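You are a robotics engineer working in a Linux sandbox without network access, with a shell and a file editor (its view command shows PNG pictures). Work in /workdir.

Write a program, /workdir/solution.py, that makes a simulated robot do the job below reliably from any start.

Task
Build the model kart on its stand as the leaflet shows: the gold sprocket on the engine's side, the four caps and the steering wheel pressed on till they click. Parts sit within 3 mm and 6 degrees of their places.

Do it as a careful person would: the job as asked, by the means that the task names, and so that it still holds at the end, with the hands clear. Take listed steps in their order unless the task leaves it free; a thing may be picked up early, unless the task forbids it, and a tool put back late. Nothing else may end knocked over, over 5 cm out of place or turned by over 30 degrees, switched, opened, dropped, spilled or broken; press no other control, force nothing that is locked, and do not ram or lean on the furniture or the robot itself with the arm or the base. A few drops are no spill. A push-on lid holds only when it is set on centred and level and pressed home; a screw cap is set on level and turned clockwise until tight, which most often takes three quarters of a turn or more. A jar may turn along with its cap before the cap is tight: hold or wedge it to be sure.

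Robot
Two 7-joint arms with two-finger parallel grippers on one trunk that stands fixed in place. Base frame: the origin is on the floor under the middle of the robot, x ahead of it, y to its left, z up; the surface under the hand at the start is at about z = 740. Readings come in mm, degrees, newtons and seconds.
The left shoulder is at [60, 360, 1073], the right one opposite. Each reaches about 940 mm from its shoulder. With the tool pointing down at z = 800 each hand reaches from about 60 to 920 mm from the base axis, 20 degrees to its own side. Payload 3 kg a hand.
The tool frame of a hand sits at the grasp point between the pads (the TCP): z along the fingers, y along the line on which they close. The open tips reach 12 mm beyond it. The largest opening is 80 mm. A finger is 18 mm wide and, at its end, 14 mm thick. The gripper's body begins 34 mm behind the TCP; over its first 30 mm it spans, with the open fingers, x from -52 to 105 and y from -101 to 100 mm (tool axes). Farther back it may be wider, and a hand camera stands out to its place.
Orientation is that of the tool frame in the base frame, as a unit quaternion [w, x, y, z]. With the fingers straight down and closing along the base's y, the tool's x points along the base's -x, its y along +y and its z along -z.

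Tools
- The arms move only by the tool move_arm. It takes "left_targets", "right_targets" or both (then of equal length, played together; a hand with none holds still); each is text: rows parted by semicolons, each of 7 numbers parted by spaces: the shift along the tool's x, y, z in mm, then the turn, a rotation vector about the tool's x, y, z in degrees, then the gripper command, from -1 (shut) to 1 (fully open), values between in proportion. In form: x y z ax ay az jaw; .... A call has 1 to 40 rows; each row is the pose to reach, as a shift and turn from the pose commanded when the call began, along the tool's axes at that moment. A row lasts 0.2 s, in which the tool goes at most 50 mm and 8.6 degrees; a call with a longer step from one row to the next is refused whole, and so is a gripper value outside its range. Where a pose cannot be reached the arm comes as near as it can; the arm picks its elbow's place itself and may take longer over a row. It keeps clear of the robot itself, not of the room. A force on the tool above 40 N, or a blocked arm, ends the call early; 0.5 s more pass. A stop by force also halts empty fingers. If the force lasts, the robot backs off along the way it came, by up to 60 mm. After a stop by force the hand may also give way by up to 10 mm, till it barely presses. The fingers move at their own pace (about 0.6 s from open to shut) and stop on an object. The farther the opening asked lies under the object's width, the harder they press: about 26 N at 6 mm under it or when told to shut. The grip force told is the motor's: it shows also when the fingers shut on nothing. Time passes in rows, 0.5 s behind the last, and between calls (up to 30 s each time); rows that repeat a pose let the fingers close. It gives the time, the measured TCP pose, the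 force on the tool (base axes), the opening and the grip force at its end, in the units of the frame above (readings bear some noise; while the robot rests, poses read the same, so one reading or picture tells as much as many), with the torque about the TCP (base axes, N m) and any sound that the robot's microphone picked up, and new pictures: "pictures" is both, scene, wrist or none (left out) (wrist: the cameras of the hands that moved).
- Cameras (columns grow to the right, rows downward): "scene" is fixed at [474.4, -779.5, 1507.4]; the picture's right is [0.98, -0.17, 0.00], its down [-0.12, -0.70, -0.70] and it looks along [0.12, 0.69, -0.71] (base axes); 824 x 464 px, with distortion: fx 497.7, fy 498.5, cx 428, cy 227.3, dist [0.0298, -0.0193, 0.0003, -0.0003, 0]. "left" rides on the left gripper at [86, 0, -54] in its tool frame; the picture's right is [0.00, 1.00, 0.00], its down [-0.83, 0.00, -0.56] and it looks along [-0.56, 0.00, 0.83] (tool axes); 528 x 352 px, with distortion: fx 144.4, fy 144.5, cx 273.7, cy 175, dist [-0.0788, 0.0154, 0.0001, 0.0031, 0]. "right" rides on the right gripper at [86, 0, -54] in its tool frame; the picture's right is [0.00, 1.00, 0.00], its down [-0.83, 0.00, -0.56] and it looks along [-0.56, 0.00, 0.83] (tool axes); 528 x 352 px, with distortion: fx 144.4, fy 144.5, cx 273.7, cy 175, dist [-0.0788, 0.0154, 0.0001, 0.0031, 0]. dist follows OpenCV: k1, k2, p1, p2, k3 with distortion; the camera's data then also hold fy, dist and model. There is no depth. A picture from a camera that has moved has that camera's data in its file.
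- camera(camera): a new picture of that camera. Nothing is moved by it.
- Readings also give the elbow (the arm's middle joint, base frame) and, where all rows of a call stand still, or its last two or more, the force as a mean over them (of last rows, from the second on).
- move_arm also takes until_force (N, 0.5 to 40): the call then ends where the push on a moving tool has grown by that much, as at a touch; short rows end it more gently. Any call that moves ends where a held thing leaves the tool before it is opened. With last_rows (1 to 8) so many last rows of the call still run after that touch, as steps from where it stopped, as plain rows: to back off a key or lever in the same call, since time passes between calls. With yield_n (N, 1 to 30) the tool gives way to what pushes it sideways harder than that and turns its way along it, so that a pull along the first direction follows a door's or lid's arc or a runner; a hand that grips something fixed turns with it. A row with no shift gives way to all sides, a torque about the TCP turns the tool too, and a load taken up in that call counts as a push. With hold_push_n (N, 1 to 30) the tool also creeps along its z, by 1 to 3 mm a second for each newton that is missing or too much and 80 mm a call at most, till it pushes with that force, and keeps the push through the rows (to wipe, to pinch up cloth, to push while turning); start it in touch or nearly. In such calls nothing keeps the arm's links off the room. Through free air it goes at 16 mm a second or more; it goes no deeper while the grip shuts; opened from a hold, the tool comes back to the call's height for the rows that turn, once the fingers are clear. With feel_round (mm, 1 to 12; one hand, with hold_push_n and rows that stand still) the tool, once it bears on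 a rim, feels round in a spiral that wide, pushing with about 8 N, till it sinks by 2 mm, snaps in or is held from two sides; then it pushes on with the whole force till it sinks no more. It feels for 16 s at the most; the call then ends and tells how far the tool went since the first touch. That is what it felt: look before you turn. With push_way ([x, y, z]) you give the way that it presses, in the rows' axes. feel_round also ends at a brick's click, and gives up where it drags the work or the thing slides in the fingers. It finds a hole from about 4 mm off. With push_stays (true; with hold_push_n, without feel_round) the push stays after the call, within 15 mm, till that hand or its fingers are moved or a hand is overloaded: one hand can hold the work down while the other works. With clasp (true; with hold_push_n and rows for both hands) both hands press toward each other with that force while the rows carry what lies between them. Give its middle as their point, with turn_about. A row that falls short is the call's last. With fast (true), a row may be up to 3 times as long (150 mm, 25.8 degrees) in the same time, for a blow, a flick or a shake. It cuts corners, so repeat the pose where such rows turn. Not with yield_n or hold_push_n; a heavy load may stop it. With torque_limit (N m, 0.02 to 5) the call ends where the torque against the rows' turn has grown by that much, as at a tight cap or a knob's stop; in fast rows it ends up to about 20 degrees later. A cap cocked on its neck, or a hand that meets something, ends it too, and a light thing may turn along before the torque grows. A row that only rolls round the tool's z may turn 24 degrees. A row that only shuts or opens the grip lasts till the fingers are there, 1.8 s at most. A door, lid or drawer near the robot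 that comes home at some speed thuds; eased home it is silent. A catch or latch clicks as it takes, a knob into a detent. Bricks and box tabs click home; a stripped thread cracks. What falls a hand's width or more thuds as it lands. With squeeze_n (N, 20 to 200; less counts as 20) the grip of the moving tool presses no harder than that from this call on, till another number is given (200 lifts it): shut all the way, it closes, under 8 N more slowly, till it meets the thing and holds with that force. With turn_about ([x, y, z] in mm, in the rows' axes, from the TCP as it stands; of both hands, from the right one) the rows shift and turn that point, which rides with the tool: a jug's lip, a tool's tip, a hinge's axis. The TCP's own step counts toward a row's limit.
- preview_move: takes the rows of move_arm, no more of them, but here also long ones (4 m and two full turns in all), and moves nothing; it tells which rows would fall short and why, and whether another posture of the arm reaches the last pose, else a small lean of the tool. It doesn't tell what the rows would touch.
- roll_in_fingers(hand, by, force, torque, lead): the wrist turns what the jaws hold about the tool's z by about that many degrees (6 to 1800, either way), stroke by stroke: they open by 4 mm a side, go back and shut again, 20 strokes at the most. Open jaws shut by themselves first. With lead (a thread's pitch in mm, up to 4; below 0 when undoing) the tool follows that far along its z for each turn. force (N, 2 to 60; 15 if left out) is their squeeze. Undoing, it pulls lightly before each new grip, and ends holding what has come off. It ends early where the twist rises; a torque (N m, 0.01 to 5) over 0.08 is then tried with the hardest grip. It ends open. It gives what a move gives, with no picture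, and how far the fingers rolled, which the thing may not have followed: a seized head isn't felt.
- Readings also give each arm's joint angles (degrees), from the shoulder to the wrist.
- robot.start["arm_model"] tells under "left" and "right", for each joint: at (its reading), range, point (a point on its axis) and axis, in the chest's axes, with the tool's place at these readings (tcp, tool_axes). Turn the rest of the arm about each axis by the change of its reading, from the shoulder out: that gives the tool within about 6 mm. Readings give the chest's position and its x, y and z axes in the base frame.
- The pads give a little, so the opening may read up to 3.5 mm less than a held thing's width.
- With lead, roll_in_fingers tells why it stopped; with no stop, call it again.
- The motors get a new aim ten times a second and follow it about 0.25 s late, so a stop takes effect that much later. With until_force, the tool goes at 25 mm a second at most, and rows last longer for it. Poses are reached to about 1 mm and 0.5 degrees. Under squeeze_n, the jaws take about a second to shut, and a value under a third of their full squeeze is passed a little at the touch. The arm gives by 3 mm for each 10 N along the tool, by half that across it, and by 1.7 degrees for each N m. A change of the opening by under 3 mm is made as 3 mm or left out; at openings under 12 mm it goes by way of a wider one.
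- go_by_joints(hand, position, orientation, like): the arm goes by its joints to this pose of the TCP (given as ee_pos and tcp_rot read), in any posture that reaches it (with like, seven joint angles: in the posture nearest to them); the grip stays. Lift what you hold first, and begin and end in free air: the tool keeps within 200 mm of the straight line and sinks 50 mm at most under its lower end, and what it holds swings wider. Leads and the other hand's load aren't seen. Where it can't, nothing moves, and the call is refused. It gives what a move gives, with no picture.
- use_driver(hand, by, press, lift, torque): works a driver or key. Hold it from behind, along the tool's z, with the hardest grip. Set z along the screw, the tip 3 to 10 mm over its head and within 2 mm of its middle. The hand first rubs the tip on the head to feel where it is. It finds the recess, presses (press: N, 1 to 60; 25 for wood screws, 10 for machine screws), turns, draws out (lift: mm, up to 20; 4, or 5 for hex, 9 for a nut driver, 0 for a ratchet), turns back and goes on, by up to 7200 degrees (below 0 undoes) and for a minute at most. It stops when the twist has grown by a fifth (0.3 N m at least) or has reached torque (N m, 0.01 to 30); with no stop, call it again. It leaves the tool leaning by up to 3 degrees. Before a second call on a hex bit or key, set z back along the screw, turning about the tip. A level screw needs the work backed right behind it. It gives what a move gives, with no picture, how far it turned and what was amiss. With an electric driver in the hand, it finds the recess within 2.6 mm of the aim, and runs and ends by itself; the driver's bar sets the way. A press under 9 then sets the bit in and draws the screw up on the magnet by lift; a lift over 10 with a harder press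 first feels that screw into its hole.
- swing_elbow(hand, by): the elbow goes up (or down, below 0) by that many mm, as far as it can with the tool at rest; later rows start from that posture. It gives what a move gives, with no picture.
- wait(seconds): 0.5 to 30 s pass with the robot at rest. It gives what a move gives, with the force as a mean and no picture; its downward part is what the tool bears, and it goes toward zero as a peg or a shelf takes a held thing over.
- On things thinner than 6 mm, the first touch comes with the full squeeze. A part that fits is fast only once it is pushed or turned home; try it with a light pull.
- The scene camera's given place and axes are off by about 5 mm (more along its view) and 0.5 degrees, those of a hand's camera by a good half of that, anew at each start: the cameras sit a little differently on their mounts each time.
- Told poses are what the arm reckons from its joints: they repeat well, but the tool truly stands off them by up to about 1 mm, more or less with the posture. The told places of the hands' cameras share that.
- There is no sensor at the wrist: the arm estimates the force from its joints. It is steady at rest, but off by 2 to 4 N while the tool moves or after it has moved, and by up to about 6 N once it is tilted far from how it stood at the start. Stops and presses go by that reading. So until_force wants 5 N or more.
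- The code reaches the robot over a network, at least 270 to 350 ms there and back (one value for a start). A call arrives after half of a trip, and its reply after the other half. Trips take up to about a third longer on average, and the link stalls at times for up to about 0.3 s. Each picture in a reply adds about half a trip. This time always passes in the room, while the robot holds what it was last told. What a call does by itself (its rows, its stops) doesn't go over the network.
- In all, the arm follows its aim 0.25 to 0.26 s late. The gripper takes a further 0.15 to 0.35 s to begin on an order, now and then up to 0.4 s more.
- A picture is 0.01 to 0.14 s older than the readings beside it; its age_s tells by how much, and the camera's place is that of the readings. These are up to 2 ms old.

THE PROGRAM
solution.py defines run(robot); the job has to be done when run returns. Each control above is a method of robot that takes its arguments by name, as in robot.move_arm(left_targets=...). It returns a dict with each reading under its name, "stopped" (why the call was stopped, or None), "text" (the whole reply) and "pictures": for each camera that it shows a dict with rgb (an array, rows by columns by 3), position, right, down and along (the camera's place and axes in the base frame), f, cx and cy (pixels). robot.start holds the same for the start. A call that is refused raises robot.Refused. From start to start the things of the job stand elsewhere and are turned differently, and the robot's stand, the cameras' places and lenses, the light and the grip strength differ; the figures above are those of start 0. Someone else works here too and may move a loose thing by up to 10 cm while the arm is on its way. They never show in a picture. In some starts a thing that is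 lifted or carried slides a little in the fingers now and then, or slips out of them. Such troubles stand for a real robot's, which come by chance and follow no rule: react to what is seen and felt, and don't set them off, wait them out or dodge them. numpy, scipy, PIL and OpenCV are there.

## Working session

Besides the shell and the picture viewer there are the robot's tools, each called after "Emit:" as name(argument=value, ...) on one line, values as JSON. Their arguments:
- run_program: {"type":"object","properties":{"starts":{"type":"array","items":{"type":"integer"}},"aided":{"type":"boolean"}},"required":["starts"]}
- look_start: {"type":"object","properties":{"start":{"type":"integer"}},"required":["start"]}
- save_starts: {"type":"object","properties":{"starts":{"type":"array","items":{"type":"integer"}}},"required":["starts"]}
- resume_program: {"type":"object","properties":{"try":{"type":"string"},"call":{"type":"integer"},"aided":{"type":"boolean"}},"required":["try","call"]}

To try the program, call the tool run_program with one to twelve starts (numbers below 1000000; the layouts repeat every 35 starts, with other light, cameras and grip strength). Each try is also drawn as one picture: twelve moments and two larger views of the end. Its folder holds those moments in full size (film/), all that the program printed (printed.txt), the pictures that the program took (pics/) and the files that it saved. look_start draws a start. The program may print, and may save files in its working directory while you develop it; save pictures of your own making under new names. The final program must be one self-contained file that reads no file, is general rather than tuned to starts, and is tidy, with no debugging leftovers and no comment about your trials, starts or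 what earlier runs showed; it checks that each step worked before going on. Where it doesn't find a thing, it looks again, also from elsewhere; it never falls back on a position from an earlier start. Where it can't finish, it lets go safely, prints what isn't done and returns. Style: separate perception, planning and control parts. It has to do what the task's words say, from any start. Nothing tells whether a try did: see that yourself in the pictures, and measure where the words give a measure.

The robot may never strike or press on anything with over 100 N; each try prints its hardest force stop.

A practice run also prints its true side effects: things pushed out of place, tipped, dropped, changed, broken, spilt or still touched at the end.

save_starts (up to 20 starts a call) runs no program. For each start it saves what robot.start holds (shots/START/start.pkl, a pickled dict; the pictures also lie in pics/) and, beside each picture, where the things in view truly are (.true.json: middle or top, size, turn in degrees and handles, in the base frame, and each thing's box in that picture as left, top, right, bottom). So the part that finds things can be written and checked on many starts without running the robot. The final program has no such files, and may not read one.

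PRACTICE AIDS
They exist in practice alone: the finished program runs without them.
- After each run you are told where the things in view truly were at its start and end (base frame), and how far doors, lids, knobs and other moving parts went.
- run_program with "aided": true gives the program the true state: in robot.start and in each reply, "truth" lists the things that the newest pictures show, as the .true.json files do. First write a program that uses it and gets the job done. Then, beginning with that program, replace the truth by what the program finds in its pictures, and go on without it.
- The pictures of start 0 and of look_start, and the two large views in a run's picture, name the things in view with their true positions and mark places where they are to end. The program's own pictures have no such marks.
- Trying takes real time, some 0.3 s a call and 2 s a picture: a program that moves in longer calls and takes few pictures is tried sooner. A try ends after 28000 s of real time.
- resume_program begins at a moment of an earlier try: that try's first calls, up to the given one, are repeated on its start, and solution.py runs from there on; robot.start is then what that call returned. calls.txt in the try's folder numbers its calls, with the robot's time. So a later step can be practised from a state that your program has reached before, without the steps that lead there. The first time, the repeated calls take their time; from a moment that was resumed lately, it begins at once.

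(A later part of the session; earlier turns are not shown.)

```bash
cd /workdir && cat src/66_planner.py src/60_reach.py
```

```text
# ======================================================================================
# Planning: carrying a part from where it lies to where it belongs
# ======================================================================================

WRIST_RADIUS, HEADROOM, EASY_COST = 66.0, 18.0, 4.5
ROOMY, SNUG = (14, 8, 22, 5, 30), (7, 4, 11, 16)
MEETING_POINT, HAND_OVER_COST = np.array([500.0, 0, 980]), 4.0


class Stop:
    """One end of a carry: the hand, its pose and opening, and the part's pose."""

    def __init__(self, hand, tool, opening, pose):
        self.hand, self.tool, self.opening, self.pose = hand, tool, opening, pose

    @classmethod
    def among(cls, hand, stations, rows, costs):
        """The cheapest of some stations."""
        row = rows[np.argmin(costs)]
        return cls(hand, stations.tools[row], stations.openings[row], stations.poses[row])


class Carry:
    """Taking a part at one stop and leaving it at another.

    final: that is its place on the kart. onward: the carry of the other hand, which takes it over there.
    """

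    def __init__(self, pick, put, width, cost=0.0, final=False, onward=None):
        self.pick, self.put, self.width = pick, put, width
        self.cost, self.final, self.onward = cost, final, onward


def cheapest(carries):
    return min((one for one in carries if one is not None), key=lambda one: one.cost, default=None)


class Planner:
    """Plans for the world as it is, with one loose part taken to be free to move."""

    def __init__(self, world, kinematics, part=None, shunned=(), bodies=None):
        """shunned: tool poses that have not worked. bodies: what is taken to be in the way, if not all the rest."""
        self.world, self.kinematics, self.part, self.shunned = world, kinematics, part, shunned
        self.bodies = bodies or world.bodies(part)
        self.room = self._room(self.bodies)

    def _room(self, bodies):
        return Terrain(self.world.ground, bodies, self.world.ground.pose[:2, 3], (500, 760), 4.0, (12,))

    def free_space(self):
        """For each cell of the room, how far it is from things and from the kart as it will be."""
        room = self._room(self.bodies + [(kind.shape, self.world.chassis @ place) for kind, place in self.world.open_places()])
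        return ndimage.distance_transform_edt(room.layers[0] < self.world.ground.mat + 5.5).ravel() * room.step

    def stations(self, grips, allowed, pose, leeway=(), spares=ROOMY):
        shape = grips.kind.shape
        half = round(130 + 0.5 * shape.radius)
        bare = Terrain(self.world.ground, self.bodies, carry(pose, shape.centre), (half, half))
        return Stations(grips, allowed, pose, bare, leeway, spares, self.kinematics.values())

    def effort(self, hand, tools):
        """How awkward tool poses are for an arm; infinite where it can't get there."""
        arm, costs = self.kinematics[hand], np.full(len(tools), np.inf)
        rows = np.flatnonzero(arm.may_reach(tools))
        if len(rows):
            joints, awkward = arm.solve(tools[rows])
            wrists = arm.wrists(joints)
            clear = wrists[:, 2] - WRIST_RADIUS > self.room.layers[0].ravel()[self.room.cells(wrists)]
            across = np.maximum(0, -SIDE[hand] * tools[rows, 1, 3] - 100) / 250
            costs[rows] = np.where(clear, 1.5 * awkward + across, np.inf)
        return costs

    def _costs(self, hand, stations, numbers):
        """The usable rows of these grips with their costs for an arm, which also has to lift its hand there."""
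        rows, costs = stations.checked(numbers)
        costs = costs + self.effort(hand, stations.tools[rows])
        rows, costs = rows[np.isfinite(costs)], costs[np.isfinite(costs)]
        for tool in self.shunned if len(rows) else ():
            apart = inverse(tool) @ stations.tools[rows]
            costs += 2 * np.exp(-(apart[:, :3, 3] ** 2).sum(1) / 8 ** 2 - (rotvec(apart) ** 2).sum(1) / 25 ** 2)
        return rows, costs + 0.3 * self.effort(hand, shift(z=60) @ stations.tools[rows])

    def transfer(self, grips, source, target, final):
        """The best carry between two sets of stations, or None."""
        rough = grips.costs + source.rough + target.rough
        order, best = np.argsort(rough)[:min(np.isfinite(rough).sum(), 3000)], None
        size = 200 // min(24, len(grips.kind.symmetries)) + 10
        for first in range(0, len(order), size):
            numbers = order[first:first + size]
            if best is not None and best.cost < rough[numbers[0]] + 0.6:
                break
            for hand in HANDS:
                ends = [(stations, *self._costs(hand, stations, numbers)) for stations in (source, target)]
                total = grips.costs + sum(stations.by_grip(rows, costs) for stations, rows, costs in ends)
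                grip = np.argmin(total)
                if np.isfinite(total[grip]):
                    stops = [Stop.among(hand, stations, rows, np.where(stations.grips[rows] == grip, costs, np.inf))
                             for stations, rows, costs in ends]
                    best = cheapest([best, Carry(*stops, grips.widths[grip], total[grip], final)])
        return best

    def direct(self, pose, goal):
        """The best carry of the part from a pose right to its place."""
        kind, grips = self.part.kind, grips_of(self.part.kind)
        allowed = grips.square & from_above(grips, twins_of(kind, pose)[0]).any(0)
        target = self.stations(grips, allowed, goal, [] if kind.long_way is None else [6 * kind.long_way], SNUG)
        return self.transfer(grips, self.stations(grips, np.isfinite(target.rough), pose), target, True)

    def release(self, hand, hold, pose, leeway=()):
        """The stop at which a hand can leave what it holds at a pose, or None."""
        stations = self.stations(hold, True, pose, leeway, SNUG)
        rows, costs = self._costs(hand, stations, [0])
        return Stop.among(hand, stations, rows, costs) if np.isfinite(costs).any() else None

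    def free_poses(self, kind, rest, count):
        """Poses for a part in a given rest on free spots of the mat, roomy ones near the chassis first."""
        ground = self.world.ground
        cells = ground_cells(ground, ground.pose[:2, 3], BOARD_HALF[::-1], 15)
        yaws = turns_about(np.outer(np.arange(0, 360, 30), UP)) @ shift(*-carry(rest, kind.shape.centre)[:2]) @ rest
        poses = np.tile(yaws, (len(cells), 1, 1, 1))
        poses[..., :3, 3] += cells[:, None]
        poses = poses.reshape(-1, 4, 4)
        points = carry(poses, thinned(looks_of(kind).hull, 10))
        space = self.free_space[self.room.cells(points)].min(1)
        scores = np.minimum(space, 40) - 0.05 * np.linalg.norm(poses[:, :3, 3] - ground.pose[:3, 3] + [80, 0, 0], axis=1)
        usable = (space > 0) & (ground.beyond_edge(points).max(1) < -12)
        return distinct(kind, poses[usable], scores[usable], count, 60, 50)

    def set_down(self, grips, source, rest, then=None, leeway=()):
        """The best carry to a free spot, or None. then: plans the carry that has to follow from there."""
        found = []
        for number, pose in enumerate(self.free_poses(grips.kind, rest, 12)):
            target = self.stations(grips, np.isfinite(source.rough), pose, leeway)
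            if len(found) == 3 or (number > 2 and len(target.grips) == 0):
                break
            first = self.transfer(grips, source, target, False)
            second = then(pose) if first is not None and then is not None else None
            if first is not None and (then is None or second is not None):
                first.cost += 0 if second is None else second.cost
                found.append(first)
        return cheapest(found)

    def next_carry(self, goal):
        """The next carry that brings the part nearer to its place, or None."""
        kind, pose = self.part.kind, self.part.pose
        best = self.direct(pose, goal)
        if best is not None and best.cost < EASY_COST:
            return best
        grips = grips_of(kind)
        source = self.stations(grips, True, pose)
        detour = self.set_upright(grips, source, goal)
        if kind.long_way is not None and not self.part.upright and (detour is None or detour.cost > 2 * EASY_COST):
            detour = cheapest([detour, self.hand_over(grips, source)])
        if best is not None and (detour is None or best.cost < detour.cost + 1):
            return best
        return detour or self.turn_over(grips, source) or self.tumble(grips, source)

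    def out_of_the_way(self):
        """A carry that brings the part to any free spot, or None."""
        grips = grips_of(self.part.kind)
        source = self.stations(grips, True, self.part.pose)
        return self.set_down(grips, source, looks_of(grips.kind).rests[0]) or self.turn_over(grips, source)

    def set_upright(self, grips, source, goal):
        """As set_down, onto the part's foot; if need be it is left leaning, to rock onto it."""
        looks, then = looks_of(grips.kind), functools.partial(self.direct, goal=goal)
        best = self.set_down(grips, source, looks.rests[0], then)
        if best is None or best.cost > EASY_COST + 2:
            angle = min(25, 0.5 * looks.steadiness(looks.rests[0]))
            best = cheapest([best, self.set_down(grips, source, looks.rests[0], then, angle * np.eye(3)[:2])])
        return best

    def ways_down(self, hand, hold):
        """Stops at which a hand can leave what it holds on the mat: on its foot first, at last just as it is held."""
        shape, rests = hold.kind.shape, looks_of(hold.kind).rests
        as_held = [turn(y=lean) @ DOWN @ inverse(hold.tools[0]) for lean in (0, -30, 30)]
        for rest in [*rests, *(on_level(shape, pose) for pose in as_held)]:
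            if from_above(hold, twins_of(hold.kind, rest)[0]).any():
                stops = filter(None, (self.release(hand, hold, pose) for pose in self.free_poses(hold.kind, rest, 16)))
                yield from sorted(itertools.islice(stops, 6), key=lambda stop: self.effort(hand, stop.tool[None])[0])[:2]

    def hand_over(self, grips, source):
        """The best carry of a long part to where the other hand can take it so as to stand it on its foot, or None."""
        kind, found = grips.kind, []
        uprights = self.free_poses(kind, looks_of(kind).rests[0], 3)
        takes = grips.costs + np.min([self.stations(grips, grips.square, pose).rough for pose in uprights], axis=0)
        spots, leans = (grips.tools[:, :3, 3] - kind.shape.centre) @ kind.long_way, -grips.tools[:, :3, 2] @ kind.long_way
        for end, hand in itertools.product((1, -1), HANDS):
            firsts, seconds = (np.argsort(np.where((side * spots > 20) & (side * leans > 0.4), costs, np.inf))[:30]
                               for side, costs in ((end, grips.costs + source.rough), (-end, takes)))
            rows, costs = self._costs(hand, source, firsts)
            gives = grips.costs + source.by_grip(rows, costs)
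            pairs = sorted(itertools.product(firsts, seconds), key=lambda pair: gives[pair[0]] + takes[pair[1]])
            pairs = (pair for pair in pairs[:150] if np.isfinite(gives[pair[0]] + takes[pair[1]]) and hands_fit(grips, *pair))
            for first, second in itertools.islice(pairs, 4):
                put, taken, cost = self.meeting(grips, hand, first, second, end * kind.long_way)
                pick = Stop.among(hand, source, rows, np.where(source.grips[rows] == first, costs, np.inf))
                found += [Carry(pick, put, grips.widths[first], HAND_OVER_COST + gives[first] + takes[second] + cost,
                                onward=Carry(taken, None, grips.widths[second]))] * int(np.isfinite(cost))
        return cheapest(found)

    def meeting(self, grips, hand, first, second, toward):
        """The stops in the air for two grips, the first by the given hand at the given end of the part; their cost."""
        other, = set(HANDS) - {hand}
        laid = turn(x=-90 * SIDE[hand]) @ levelled(toward) @ shift(*-grips.kind.shape.centre)
        poses = np.array([shift(*MEETING_POINT) @ turn(y=roll) @ laid for roll in range(0, 360, 15)])
        givers, takers = poses @ grips.tools[first], poses @ grips.tools[second]
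        costs = self.effort(hand, givers) + self.effort(other, takers) + self.effort(other, takers @ shift(z=-60))
        costs += givers[:, 2, 2] + takers[:, 2, 2] + 2
        best = np.argmin(costs)
        return (Stop(hand, givers[best], grips.widths[first] + HANDING_SPARE, poses[best]),
                Stop(other, takers[best], grips.widths[second] + HANDING_SPARE, poses[best]), 0.5 * costs[best])

    def turn_over(self, grips, source):
        """As set_down, for a part that can't be stood on its foot from where it is.

        It goes to a spot from where it can, lying as it does; or else onto another of its sides.
        """
        kind, looks = grips.kind, looks_of(grips.kind)
        alike = np.array([(rest @ kind.symmetries)[:, 2, :3].dot(self.part.pose[2, :3]).max() for rest in looks.rests])
        best = self.set_down(grips, source, looks.rests[np.argmax(alike)],
                             lambda pose: self.set_down(grips, self.stations(grips, True, pose), looks.rests[0]))
        for rest in sorted(looks.rests[alike < 0.9], key=lambda rest: tilt_of(kind.nearest_twin(rest, np.eye(4)))):
            if best is None and looks.steadiness(rest) > 10:
                best = self.set_down(grips, source, rest)
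        return best

    def tumble(self, grips, source):
        """As set_down, when nothing else helps: the part is let go just over the mat, as upright as can be."""
        kind = grips.kind
        leans = np.arange(0, tilt_of(kind.nearest_twin(self.part.pose, np.eye(4))) - 25, 15)
        for lean, drop, way in itertools.product(leans, (8, 20), range(0, 360, 45)):
            pose = turn(x=lean) @ turn(z=way)
            if (lean or not way) and (from_above(grips, twins_of(kind, pose)[0]) & np.isfinite(source.rough)).any():
                if best := self.set_down(grips, source, on_level(kind.shape, pose, drop)):
                    return best
        return None


def route(kinematics, room, start, joints, goal, probes):
    """Waypoints that lead up, across and down to the goal, and keep the probes clear of things in the room."""
    last = kinematics.solve([goal])[0][0]
    middle = kinematics.forward((last + joints)[None] / 2)[0][0]
    middle[:3, 3] = (start[:3, 3] + goal[:3, 3]) / 2
    across = np.array([start, middle, goal] if abs(last[6] - joints[6]) > 90 else [start, goal])
    routes = []
    for back in (0, 50, 100):
        way = np.array([across[0], *(shift(-back) @ across), across[-1]] if back else across)
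        while room is not None and (lift := room.lift(carry(np.array(in_steps([way[0], *way], 12, 5)), probes))) > -HEADROOM:
            way[:, 2, 3] = np.maximum(way[:, 2, 3], way[:, 2, 3].min() + lift + HEADROOM + 3)
        routes.append((way[:, 2, 3].min() + 0.5 * back, [*way, goal]))
    return min(routes, key=lambda way: way[0])[1]


# ======================================================================================
# Planning: what an arm can reach
# ======================================================================================

HANDS = ("left", "right")
SIDE = {"left": 1, "right": -1}
DOWN = turn(y=180)
STRAIGHT_ELBOW = 30


class Kinematics:
    """The joints of one arm."""

    def __init__(self, start, hand):
        model = start["arm_model"][hand]
        chest = frame(start["chest position"], np.transpose(start["chest axes"]))
        self.at = np.array(model["at"])
        self.low, self.high = np.transpose(model["range"])
        self.points = carry(chest, model["point"])
        self.axes = unit(model["axis"]) @ chest[:3, :3].T
        self.tool = chest @ frame(model["tcp"], Rotation.from_matrix(np.transpose(model["tool_axes"])).as_matrix())
        self.shoulder = self.points[0]
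        self.wrist = carry(inverse(self.tool), self.points[5])
        self.span = np.linalg.norm(self.wrists(np.where(np.arange(7) == 3, STRAIGHT_ELBOW, self.at)[None]) - self.shoulder)

    def may_reach(self, goals):
        """Which tool poses aren't plainly too far away."""
        sights = goals[:, :3, 3] + self.wrist[2] * goals[:, :3, 2] - self.shoulder
        along = dot(sights, goals[:, :3, 2])
        aside = np.linalg.norm(np.cross(sights, goals[:, :3, 2]), axis=1) - np.linalg.norm(self.wrist[:2])
        return np.hypot(along, aside) < self.span

    def forward(self, joints):
        """Tool poses for rows of joint angles, and their change with each joint (per degree)."""
        poses = np.tile(np.eye(4), (len(joints), 1, 1))
        axes, points = [], []
        for k in range(7):
            axes.append(poses[:, :3, :3] @ self.axes[k])
            points.append(poses[:, :3, :3] @ self.points[k] + poses[:, :3, 3])
            poses = poses @ turns_about(np.outer(joints[:, k] - self.at[k], self.axes[k]), self.points[k])
        poses = poses @ self.tool
        axes, levers = np.stack(axes, axis=2), poses[:, :3, 3, None] - np.stack(points, axis=2)
        return poses, np.concatenate([np.radians(np.cross(axes, levers, axis=1)), axes], axis=1)

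    def solve(self, goals):
        """Joint angles with the elbow up for tool poses, and how awkward each is (infinite: out of reach)."""
        goals = np.asarray(goals)
        wrists = goals[:, :3, 3] - 200 * goals[:, :3, 2] - self.shoulder
        joints = np.tile([0.0, 20, 0, 110, 0, 50, -45], (len(goals), 1))
        joints[:, 0] = np.degrees(np.arctan2(wrists[:, 1], wrists[:, 0])) * self.axes[0, 2]
        poses, slopes = self.forward(joints)
        spin = np.transpose(poses[:, :3, :3], (0, 2, 1)) @ goals[:, :3, :3]
        twist = np.arctan2(spin[:, 1, 0] - spin[:, 0, 1], spin[:, 0, 0] + spin[:, 1, 1])
        joints[:, 6] += np.degrees(twist) * np.sign(dot(slopes[:, 3:, 6], poses[:, :3, 2]))
        scale, stiff = np.array([1, 1, 1, 5, 5, 5.0]), np.array([1, 1, 0.15, 1, 1, 1, 1])
        for _ in range(24):
            joints = np.clip(joints, self.low + 5, self.high - 5)
            poses, slopes = self.forward(joints)
            askew = np.degrees(np.cross(poses[:, :3, :3], goals[:, :3, :3], axis=1).sum(2) / 2)
            miss = np.c_[goals[:, :3, 3] - poses[:, :3, 3], askew]
            slopes = slopes * scale[:, None] * stiff
            across = np.transpose(slopes, (0, 2, 1))
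            step = (across @ np.linalg.solve(slopes @ across + 0.3 * np.eye(6), (miss * scale)[..., None]))[..., 0]
            joints = joints + step * stiff / np.maximum(1, np.abs(step).max(1, keepdims=True) / 20)
        slack = np.minimum(joints - self.low, self.high - joints)
        slack[:, 3] = np.minimum(slack[:, 3], 1.2 * (joints[:, 3] - STRAIGHT_ELBOW))
        awkward = (np.maximum(0, 1 - slack / 35) ** 2).sum(1) + (joints[:, 2] / 60) ** 2
        reached = (np.abs(poses - goals)[:, :3] @ [150, 150, 150, 1]).max(1) < 2
        reached &= slack.min(1) > 3
        return joints, np.where(reached, awkward, np.inf)

    def eased(self, tool, joints):
        """The tool pose, rolled so that the last joint is well off its ends."""
        roll = np.clip(joints[6], self.low[6] + 40, self.high[6] - 40) - joints[6]
        return tool @ turn(z=roll * np.sign(self.axes[6] @ self.tool[:3, 2]))

    def wrists(self, joints):
        """Where the middle of the wrist is for rows of joint angles."""
        poses = np.tile(np.eye(4), (len(joints), 1, 1))
        for k in range(4):
            poses = poses @ turns_about(np.outer(joints[:, k] - self.at[k], self.axes[k]), self.points[k])
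        return carry(poses, self.points[5])
```

```bash
cd /workdir && cat src/88_handler.py src/90_builder.py
```

```text
# ======================================================================================
# Control: handling one part
# ======================================================================================

FEELING_REACH, FEELING_FORCE = 4, 8
LOWEST_SEAT, HIGHEST_SEAT, WIDEST_MISS, SLIDE_SCORE = -4.0, 5.0, 6.5, 0.2
HELD_PRESSES, TIP_PRESSES = (20, 25, 30), (30,)


class Handler:
    """Takes, carries and leaves one part at a time.

    While it holds one, hand and kind tell which; gripped is its pose in the hand as taken, in_hand as last seen.
    """

    def __init__(self, scout):
        self.scout, self.pilot, self.arms, self.world = scout, scout.pilot, scout.arms, scout.world
        self.hand = self.kind = self.gripped = self.in_hand = None
        self.slides = 0

    @property
    def pose(self):
        """Where the held part is."""
        return self.arms.pose(self.hand) @ self.in_hand

    @property
    def hold(self):
        return Hold(self.kind, self.in_hand, self.arms.opening(self.hand))

    @property
    def load(self):
        return np.zeros((0, 3)) if self.hand is None else carry(self.in_hand, probes_of(self.kind.shape, 8.0))

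    def _above(self, tool, opening, least=25.0):
        """The pose above a tool pose that is clear of everything."""
        probes = np.vstack([hand_probes(opening), self.load])
        lift = self.pilot.planner().room.lift(carry(tool, probes)) + HEADROOM * (self.hand is not None)
        return shift(z=max(least, lift)) @ tool

    def _tool_for(self, pose, height=0.0):
        """The tool pose that holds the part at some height above a pose."""
        return shift(z=height) @ pose @ inverse(self.in_hand)

    def _bring_over(self, stop):
        return self.pilot.go(self.hand, self._above(self._tool_for(stop.pose), stop.opening), self.load)

    def _look_at_hold(self, refine=True):
        """Checks that the part hasn't slid in the fingers; gives the view."""
        view = self.scout.view(self.hand)
        near, best = place_in_hand(self.kind, self.in_hand, view)
        slid = best.score > near.score + SLIDE_SCORE * (1 + self.slides / 2)
        note("in hand", tell(inverse(view.tool) @ near.pose @ inverse(self.in_hand)), round(near.score, 2), show(near), *(("SLID" if slid else "other", round(best.score, 2), show(best)) if best.score > near.score + 0.1 else ()))  #dev
        if slid or refine:
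            self.in_hand = inverse(view.tool) @ (best if slid else near).pose
        if slid:
            self.slides += 1
            raise Slip
        return view

    def _let_go(self, opening):
        """Opens the hand and draws it up; tells which hand that was."""
        hand, self.hand = self.hand, None
        self.arms.set_opening(hand, opening)
        self.arms.glide(hand, shift(z=25) @ self.arms.pose(hand), step=7)
        return hand

    def pick(self, part, plan, views):
        """Takes the part and lifts it; tells whether that worked."""
        arms, stop, hand = self.arms, plan.pick, plan.pick.hand
        arms.asked[hand] = stop.opening
        above = self._above(stop.tool, stop.opening)
        if not self.pilot.go(hand, above):
            return False
        pose = self.world.confirm(part, stop.pose, views, self.scout.view(hand))
        if pose is None:
            return False
        tool = pose @ inverse(stop.pose) @ stop.tool
        reached = arms.creep(hand, tool)
        if reached and not arms.is_at(hand, tool, 0.9):
            arms.creep(hand, tool)
        note("reach", reached, tell(inverse(tool) @ arms.pose(hand)))  #dev
        if reached and arms.grip(hand, plan.width):
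            note("grip", arms.opening(hand), plan.width)  #dev
            self.world.loose.remove(part)
            self.hand, self.kind = hand, part.kind
            self.gripped = self.in_hand = part.kind.as_gripped(inverse(arms.pose(hand)) @ pose, arms.opening(hand))
            self.gripped[1, 3] += (inverse(tool) @ pose - inverse(arms.pose(hand)) @ pose)[1, 3]
            if arms.creep(hand, shift(z=16) @ tool, force=2 * TOUCH):
                arms.glide(hand, self._above(tool, stop.opening, 40), rest=1)
                self._look_at_hold()
                return True
            self.world.loose.append(part)
            self.hand = None
        note("pick failed", arms.opening(hand), plan.width)  #dev
        arms.set_opening(hand, stop.opening)
        arms.glide(hand, above, step=10)
        return False

    def stop_for(self, stop):
        """The planned stop, or a new one if the part doesn't sit in the hand as planned; None if there is none."""
        distance, angle = gap_between(self._tool_for(stop.pose), stop.tool)
        if distance < 3 and angle < 6:
            return stop
        note("replanning", distance, angle)  #dev
        return self.pilot.planner().release(self.hand, self.hold, stop.pose)

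    def set_down(self, stop):
        """Leaves the part on the mat."""
        if self._bring_over(stop):
            self.arms.creep(self.hand, self._tool_for(stop.pose, 4))
            self.arms.creep(self.hand, self._tool_for(stop.pose, -2), step=1)
            self.world.loose.append(self.world.fallen(self.kind, self.pose))
            self._let_go(stop.opening)

    def _lay_aside(self):
        """Leaves the part on any free spot, upright if that can be."""
        for stop in self.pilot.planner().ways_down(self.hand, self.hold):
            self.set_down(stop)
            if self.hand is None:
                return
        raise Trouble(f"there is no place to put the {self.kind.name} down")

    def hand_over(self, plan):
        """Passes the part to the other hand in the air."""
        arms, giver, taker = self.arms, plan.put, plan.onward.pick
        if not self.pilot.go(giver.hand, self._tool_for(giver.pose), self.load):
            return
        self._look_at_hold()
        tool = self.pose @ inverse(taker.pose) @ taker.tool
        arms.asked[taker.hand] = taker.opening
        leaving = taker
        try:
            if (self.pilot.go(taker.hand, tool @ shift(z=-60), alone=False) and arms.creep(taker.hand, tool)
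                    and arms.grip(taker.hand, plan.onward.width)):
                self.hand, self.in_hand, leaving = taker.hand, inverse(tool) @ self.pose, giver
        finally:
            note("hand over", leaving is giver, arms.opening(taker.hand), plan.onward.width, tell(inverse(tool) @ arms.pose(taker.hand)))  #dev
            arms.set_opening(leaving.hand, leaving.opening)
            arms.glide(leaving.hand, arms.pose(leaving.hand) @ shift(z=-70), step=14)
            self.pilot.park(leaving.hand)
        self._look_at_hold()

    def insert(self, stop):
        """Puts the part on its pegs and lets go; tells whether it is home. If it won't go on, it stays in the hand."""
        arms, kind, clicks = self.arms, self.kind, self.arms.clicks
        goal = self._put_on(inverse(self.world.chassis) @ stop.pose) if self._bring_over(stop) else None
        if goal is None:
            return False
        if kind.clicks:
            with contextlib.suppress(Slip):
                self._press(self.hand, HELD_PRESSES, clicks)
        hand, left = self._let_go(stop.opening), Sighting(kind, goal, 0)
        self.world.loose.append(left)
        self.slides = 0
        if kind.clicks:
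            if arms.clicks == clicks:
                self._press_with_tips(hand, kind, goal, clicks)
            found = None if arms.clicks > clicks else left
        else:
            found = self.scout.doubt(kind, goal, [self.scout.view(hand)], left)
        self.world.loose.remove(left)
        self.world.loose += [] if found is None else [found]
        return found is None

    def _put_on(self, spot):
        """Brings the part down onto a spot of the chassis; gives its pose there, or None if it won't go on."""
        self._look_at_hold(refine=False)
        for _ in range(2):
            goal = self._aim(spot)
            if goal is None or self._lower(goal):
                return goal
        return None

    def _aim(self, spot):
        """Holds the part just over its pegs; gives its goal as it shows from there, or None if something is in the way."""
        goal, height = self.world.chassis @ spot, self.kind.depth + 4
        for _ in range(3):
            self.arms.creep(self.hand, self._tool_for(goal, height), force=1.5 * TOUCH)
            hindered = (self.pose - goal)[2, 3] > height + 3
            view = self._look_at_hold()
            if hindered:
                note("hindered", tell(inverse(goal) @ self.pose))  #dev
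                return None
            goal = self.world.follow_chassis([view], [(self.kind.shape, self.pose)]) @ spot
            note("aim", tell(inverse(goal) @ self.pose))  #dev
            if np.linalg.norm((self.pose - goal)[:2, 3]) < 2.5:
                break
        tool = self.arms.pose(self.hand)
        reckoned, seen = (tool @ self.gripped - self.world.chassis @ spot)[2, 3], (self.pose - goal)[2, 3]
        self.in_hand = inverse(tool) @ shift(z=(reckoned - seen) / 2) @ self.pose
        return goal

    def _lower(self, goal):
        """Brings the part down, feeling for the pegs if it comes to rest on them; lifts it again unless it went on."""
        arms, hand, depth = self.arms, self.hand, self.kind.depth
        ready, seated = self._tool_for(goal, depth + 2), min(depth / 2, HIGHEST_SEAT)
        if arms.creep(hand, ready) and not arms.is_at(hand, ready, 0.8):
            arms.creep(hand, ready)
        before, (aside, height) = np.inf, self._sink(ready, goal)
        while seated < height < min(depth + 3, before - 1.5) and aside < WIDEST_MISS:
            arms.push_down(hand, FEELING_FORCE, 3, feel_round=FEELING_REACH)
            before, (aside, height) = height, self._sink(arms.pose(hand), goal)
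        if LOWEST_SEAT < height < seated and aside < WIDEST_MISS:
            return True
        arms.creep(hand, shift(z=max(depth + 4 - height, 3)) @ arms.pose(hand), force=2 * TOUCH)
        return False

    def _sink(self, tool, goal):
        """Goes down from a tool pose till the part bears on something; gives how far it is beside and above its goal."""
        self.arms.creep(self.hand, shift(z=LOWEST_SEAT - 2 - (tool @ self.in_hand - goal)[2, 3]) @ tool, step=1)
        miss = (self.pose - goal)[:3, 3]
        note("down", np.round(miss @ self.world.chassis[:3, :3], 1))  #dev
        return np.linalg.norm(miss[:2]), miss[2]

    def _press(self, hand, forces, clicks):
        """Pushes down ever harder till there is a new click, and eases off."""
        for force in forces:
            if self.arms.clicks == clicks:
                self.arms.push_down(hand, force, 12)
        self.arms.push_down(hand, 4, 5)

    def _press_with_tips(self, hand, kind, goal, clicks):
        arms = self.arms
        tool = tips_on([*goal[:2, 3], tops(kind.shape, goal, goal[None, :2, 3])[0]], arms.pose(hand))
        arms.glide(hand, shift(z=20) @ arms.pose(hand), step=10)
        arms.set_opening(hand, 0)
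        arms.creep(hand, shift(z=12) @ tool)
        arms.creep(hand, shift(z=-4) @ tool, step=1)
        if (arms.pose(hand) - tool)[2, 3] < HIGHEST_SEAT + 1:
            self._press(hand, TIP_PRESSES, clicks)
        arms.glide(hand, shift(z=30) @ tool, step=7)

    def empty_hand(self):
        """Puts down what is still in the fingers, or notes where it fell."""
        while self.hand is not None:
            with contextlib.suppress(Slip):
                tool, opening = self.arms.pose(self.hand), self.arms.opening(self.hand)
                if opening > 2:
                    self.arms.creep(self.hand, self._above(tool, opening, 5), force=2 * TOUCH)
                    self._lay_aside()
                else:
                    note("fell", show(Sighting(self.kind, self.pose, 0)))  #dev
                    self.world.loose.append(self.world.fallen(self.kind, self.pose))
                    self._let_go(0)


# ======================================================================================
# Control: building
# ======================================================================================

ATTEMPTS, ROUNDS = 12, 3


class Outcome(enum.Enum):
    """How an attempt ends."""
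    FITTED = "the part is at its place"
    MOVED = "things may lie otherwise now"
    REFUSED = "the part wouldn't go on"
    STUCK = "there is nothing to be tried"


class Builder:
    """Fits the parts in the leaflet's order; one that won't go is tried again after the others."""

    def __init__(self, robot):
        self.world, self.arms = World(), Arms(robot)
        self.pilot = Pilot(self.arms, self.world)
        self.scout = Scout(self.pilot)
        self.handler = Handler(self.scout)

    def build(self):
        self.scout.first_survey()
        for _ in range(ROUNDS):
            visits = collections.Counter()
            while jobs := [(kind, place) for kind, place in self.world.ready_places() if visits[id(place)] < 2]:
                kind, place = jobs[0]
                visits[id(place)] += 1 if self.fit(kind, place) else 2
            if self.scout.check_kart() and not self.world.open_places():
                return

    def fit(self, kind, place):
        """Works at one place; tells whether it is filled, or has to wait for a part that has come off."""
        shunned = []
        for _ in range(ATTEMPTS):
            outcome = Outcome.MOVED
            with contextlib.suppress(Slip):
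                outcome = self.attempt(kind, place, shunned)
            self.handler.empty_hand()
            if outcome is Outcome.FITTED:
                self.world.fitted.append((kind, place))
                checkpoint(self)  #dev
                return True
            if outcome is Outcome.STUCK:
                return False
            if outcome is Outcome.REFUSED and not self.scout.check_kart():
                return True
        return False

    def choose(self, kind, place):
        """The loose part of this kind that is easiest to bring to the place and a carry for that, as far as there are any."""
        for offset in ((0, 0, 0), (-60, 55, 0), None):
            parts = [part for part in self.world.loose if part.kind is kind]
            if parts:
                plans = [(part, self.pilot.planner(part).direct(part.pose, self.world.chassis @ place)) for part in parts]
                return min(plans, key=lambda pair: np.inf if pair[1] is None else pair[1].cost)
            if offset is not None:
                self.scout.survey(offset)
        return None, None

    def attempt(self, kind, place, shunned):
        """Looks at a part for the place and makes its next carry."""
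        part, guess = self.choose(kind, place)
        if part is None:
            return Outcome.STUCK
        if self.make_way(part, self.world.chassis @ place):
            return Outcome.MOVED
        views, goal = self.scout.examine(part, guess and guess.pick), self.world.chassis @ place
        if views is None:
            return Outcome.MOVED
        if part.is_at(goal) and not kind.clicks:
            self.world.loose.remove(part)
            return Outcome.FITTED
        plan = self.pilot.planner(part, shunned=shunned).next_carry(goal)
        note("plan", part.kind.name, plan and (plan.pick.hand, plan.final, plan.onward is not None, round(plan.cost, 1), plan.width, plan.pick.opening, plan.put.opening, tell(plan.pick.tool), tell(inverse(plan.put.pose) @ plan.put.tool)))  #dev
        if plan is None:
            return Outcome.MOVED if self.make_room(part, goal) else Outcome.STUCK
        if not self.handler.pick(part, plan, views):
            shunned.append(plan.pick.tool)
        elif plan.onward is not None:
            self.handler.hand_over(plan)
        elif (stop := self.handler.stop_for(plan.put)) is not None:
            if plan.final:
                shunned.append(stop.tool)
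                return Outcome.FITTED if self.handler.insert(stop) else Outcome.REFUSED
            self.handler.set_down(stop)
        return Outcome.MOVED

    def make_room(self, part, goal):
        """Takes up a part that hems this one in or lies at its goal; tells whether it did."""
        world = self.world
        seated = {Sighting(kind, world.chassis @ place, 0): place for kind, place in world.removable()}
        near = neighbours(part, part.pose, [*world.loose, *seated])
        near += [other for other in neighbours(part, goal, world.loose) if other not in near]

        def hopeless(*gone):
            bodies = world.bodies(part, *(seated.get(other, other) for other in gone))
            return self.pilot.planner(part, bodies=bodies).next_carry(goal) is None

        for other in sorted(near, key=hopeless) if near and not hopeless(*near) else ():
            note("make room", other.kind.name)  #dev
            if other in seated:
                world.take_off(seated[other], other)
            if self.take_up(other):
                return True
        return False

    def left_undone(self):
        """The names of the parts that aren't on the kart."""
        loosened = self.arms.clicks < sum(kind.clicks for kind, _ in self.world.fitted)
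        return [kind.name for kind, _ in self.world.open_places()] + ["a pressed-on part that came loose"] * loosened

    def withdraw(self):
        """Puts down what is still held and takes the hands away."""
        with contextlib.suppress(Trouble):
            self.handler.empty_hand()
        for hand in list(self.pilot.out):
            with contextlib.suppress(Slip):
                self.pilot.park(hand)

    def make_way(self, part, goal):
        """Takes up a part that would be hemmed in once this one is at its goal; tells whether it did."""
        world, places = self.world, dict(self.world.open_places())
        for other in neighbours(part, goal, world.loose):
            planner = self.pilot.planner(other, bodies=[*world.bodies(part, other), (part.kind.shape, goal)])
            plan = planner.direct(other.pose, world.chassis @ places[other.kind])
            note("make way?", other.kind.name, plan and round(plan.cost, 1))  #dev
            if (plan is None or plan.cost > EASY_COST) and self.take_up(other):
                return True
        return False

    def take_up(self, part):
        """Picks a part up so that it can be laid aside; tells whether that worked."""
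        views = self.scout.examine(part)
        plan = None if views is None else self.pilot.planner(part).out_of_the_way()
        return plan is not None and self.handler.pick(part, plan, views)


def run(robot):
    builder = Builder(robot)
    try:
        builder.build()
    except (Trouble, robot.Refused) as trouble:
        print("Stopped:", trouble)
    builder.withdraw()
    left = builder.left_undone()
    print("Not fitted: " + ", ".join(left) if left else "The kart is built.")
```

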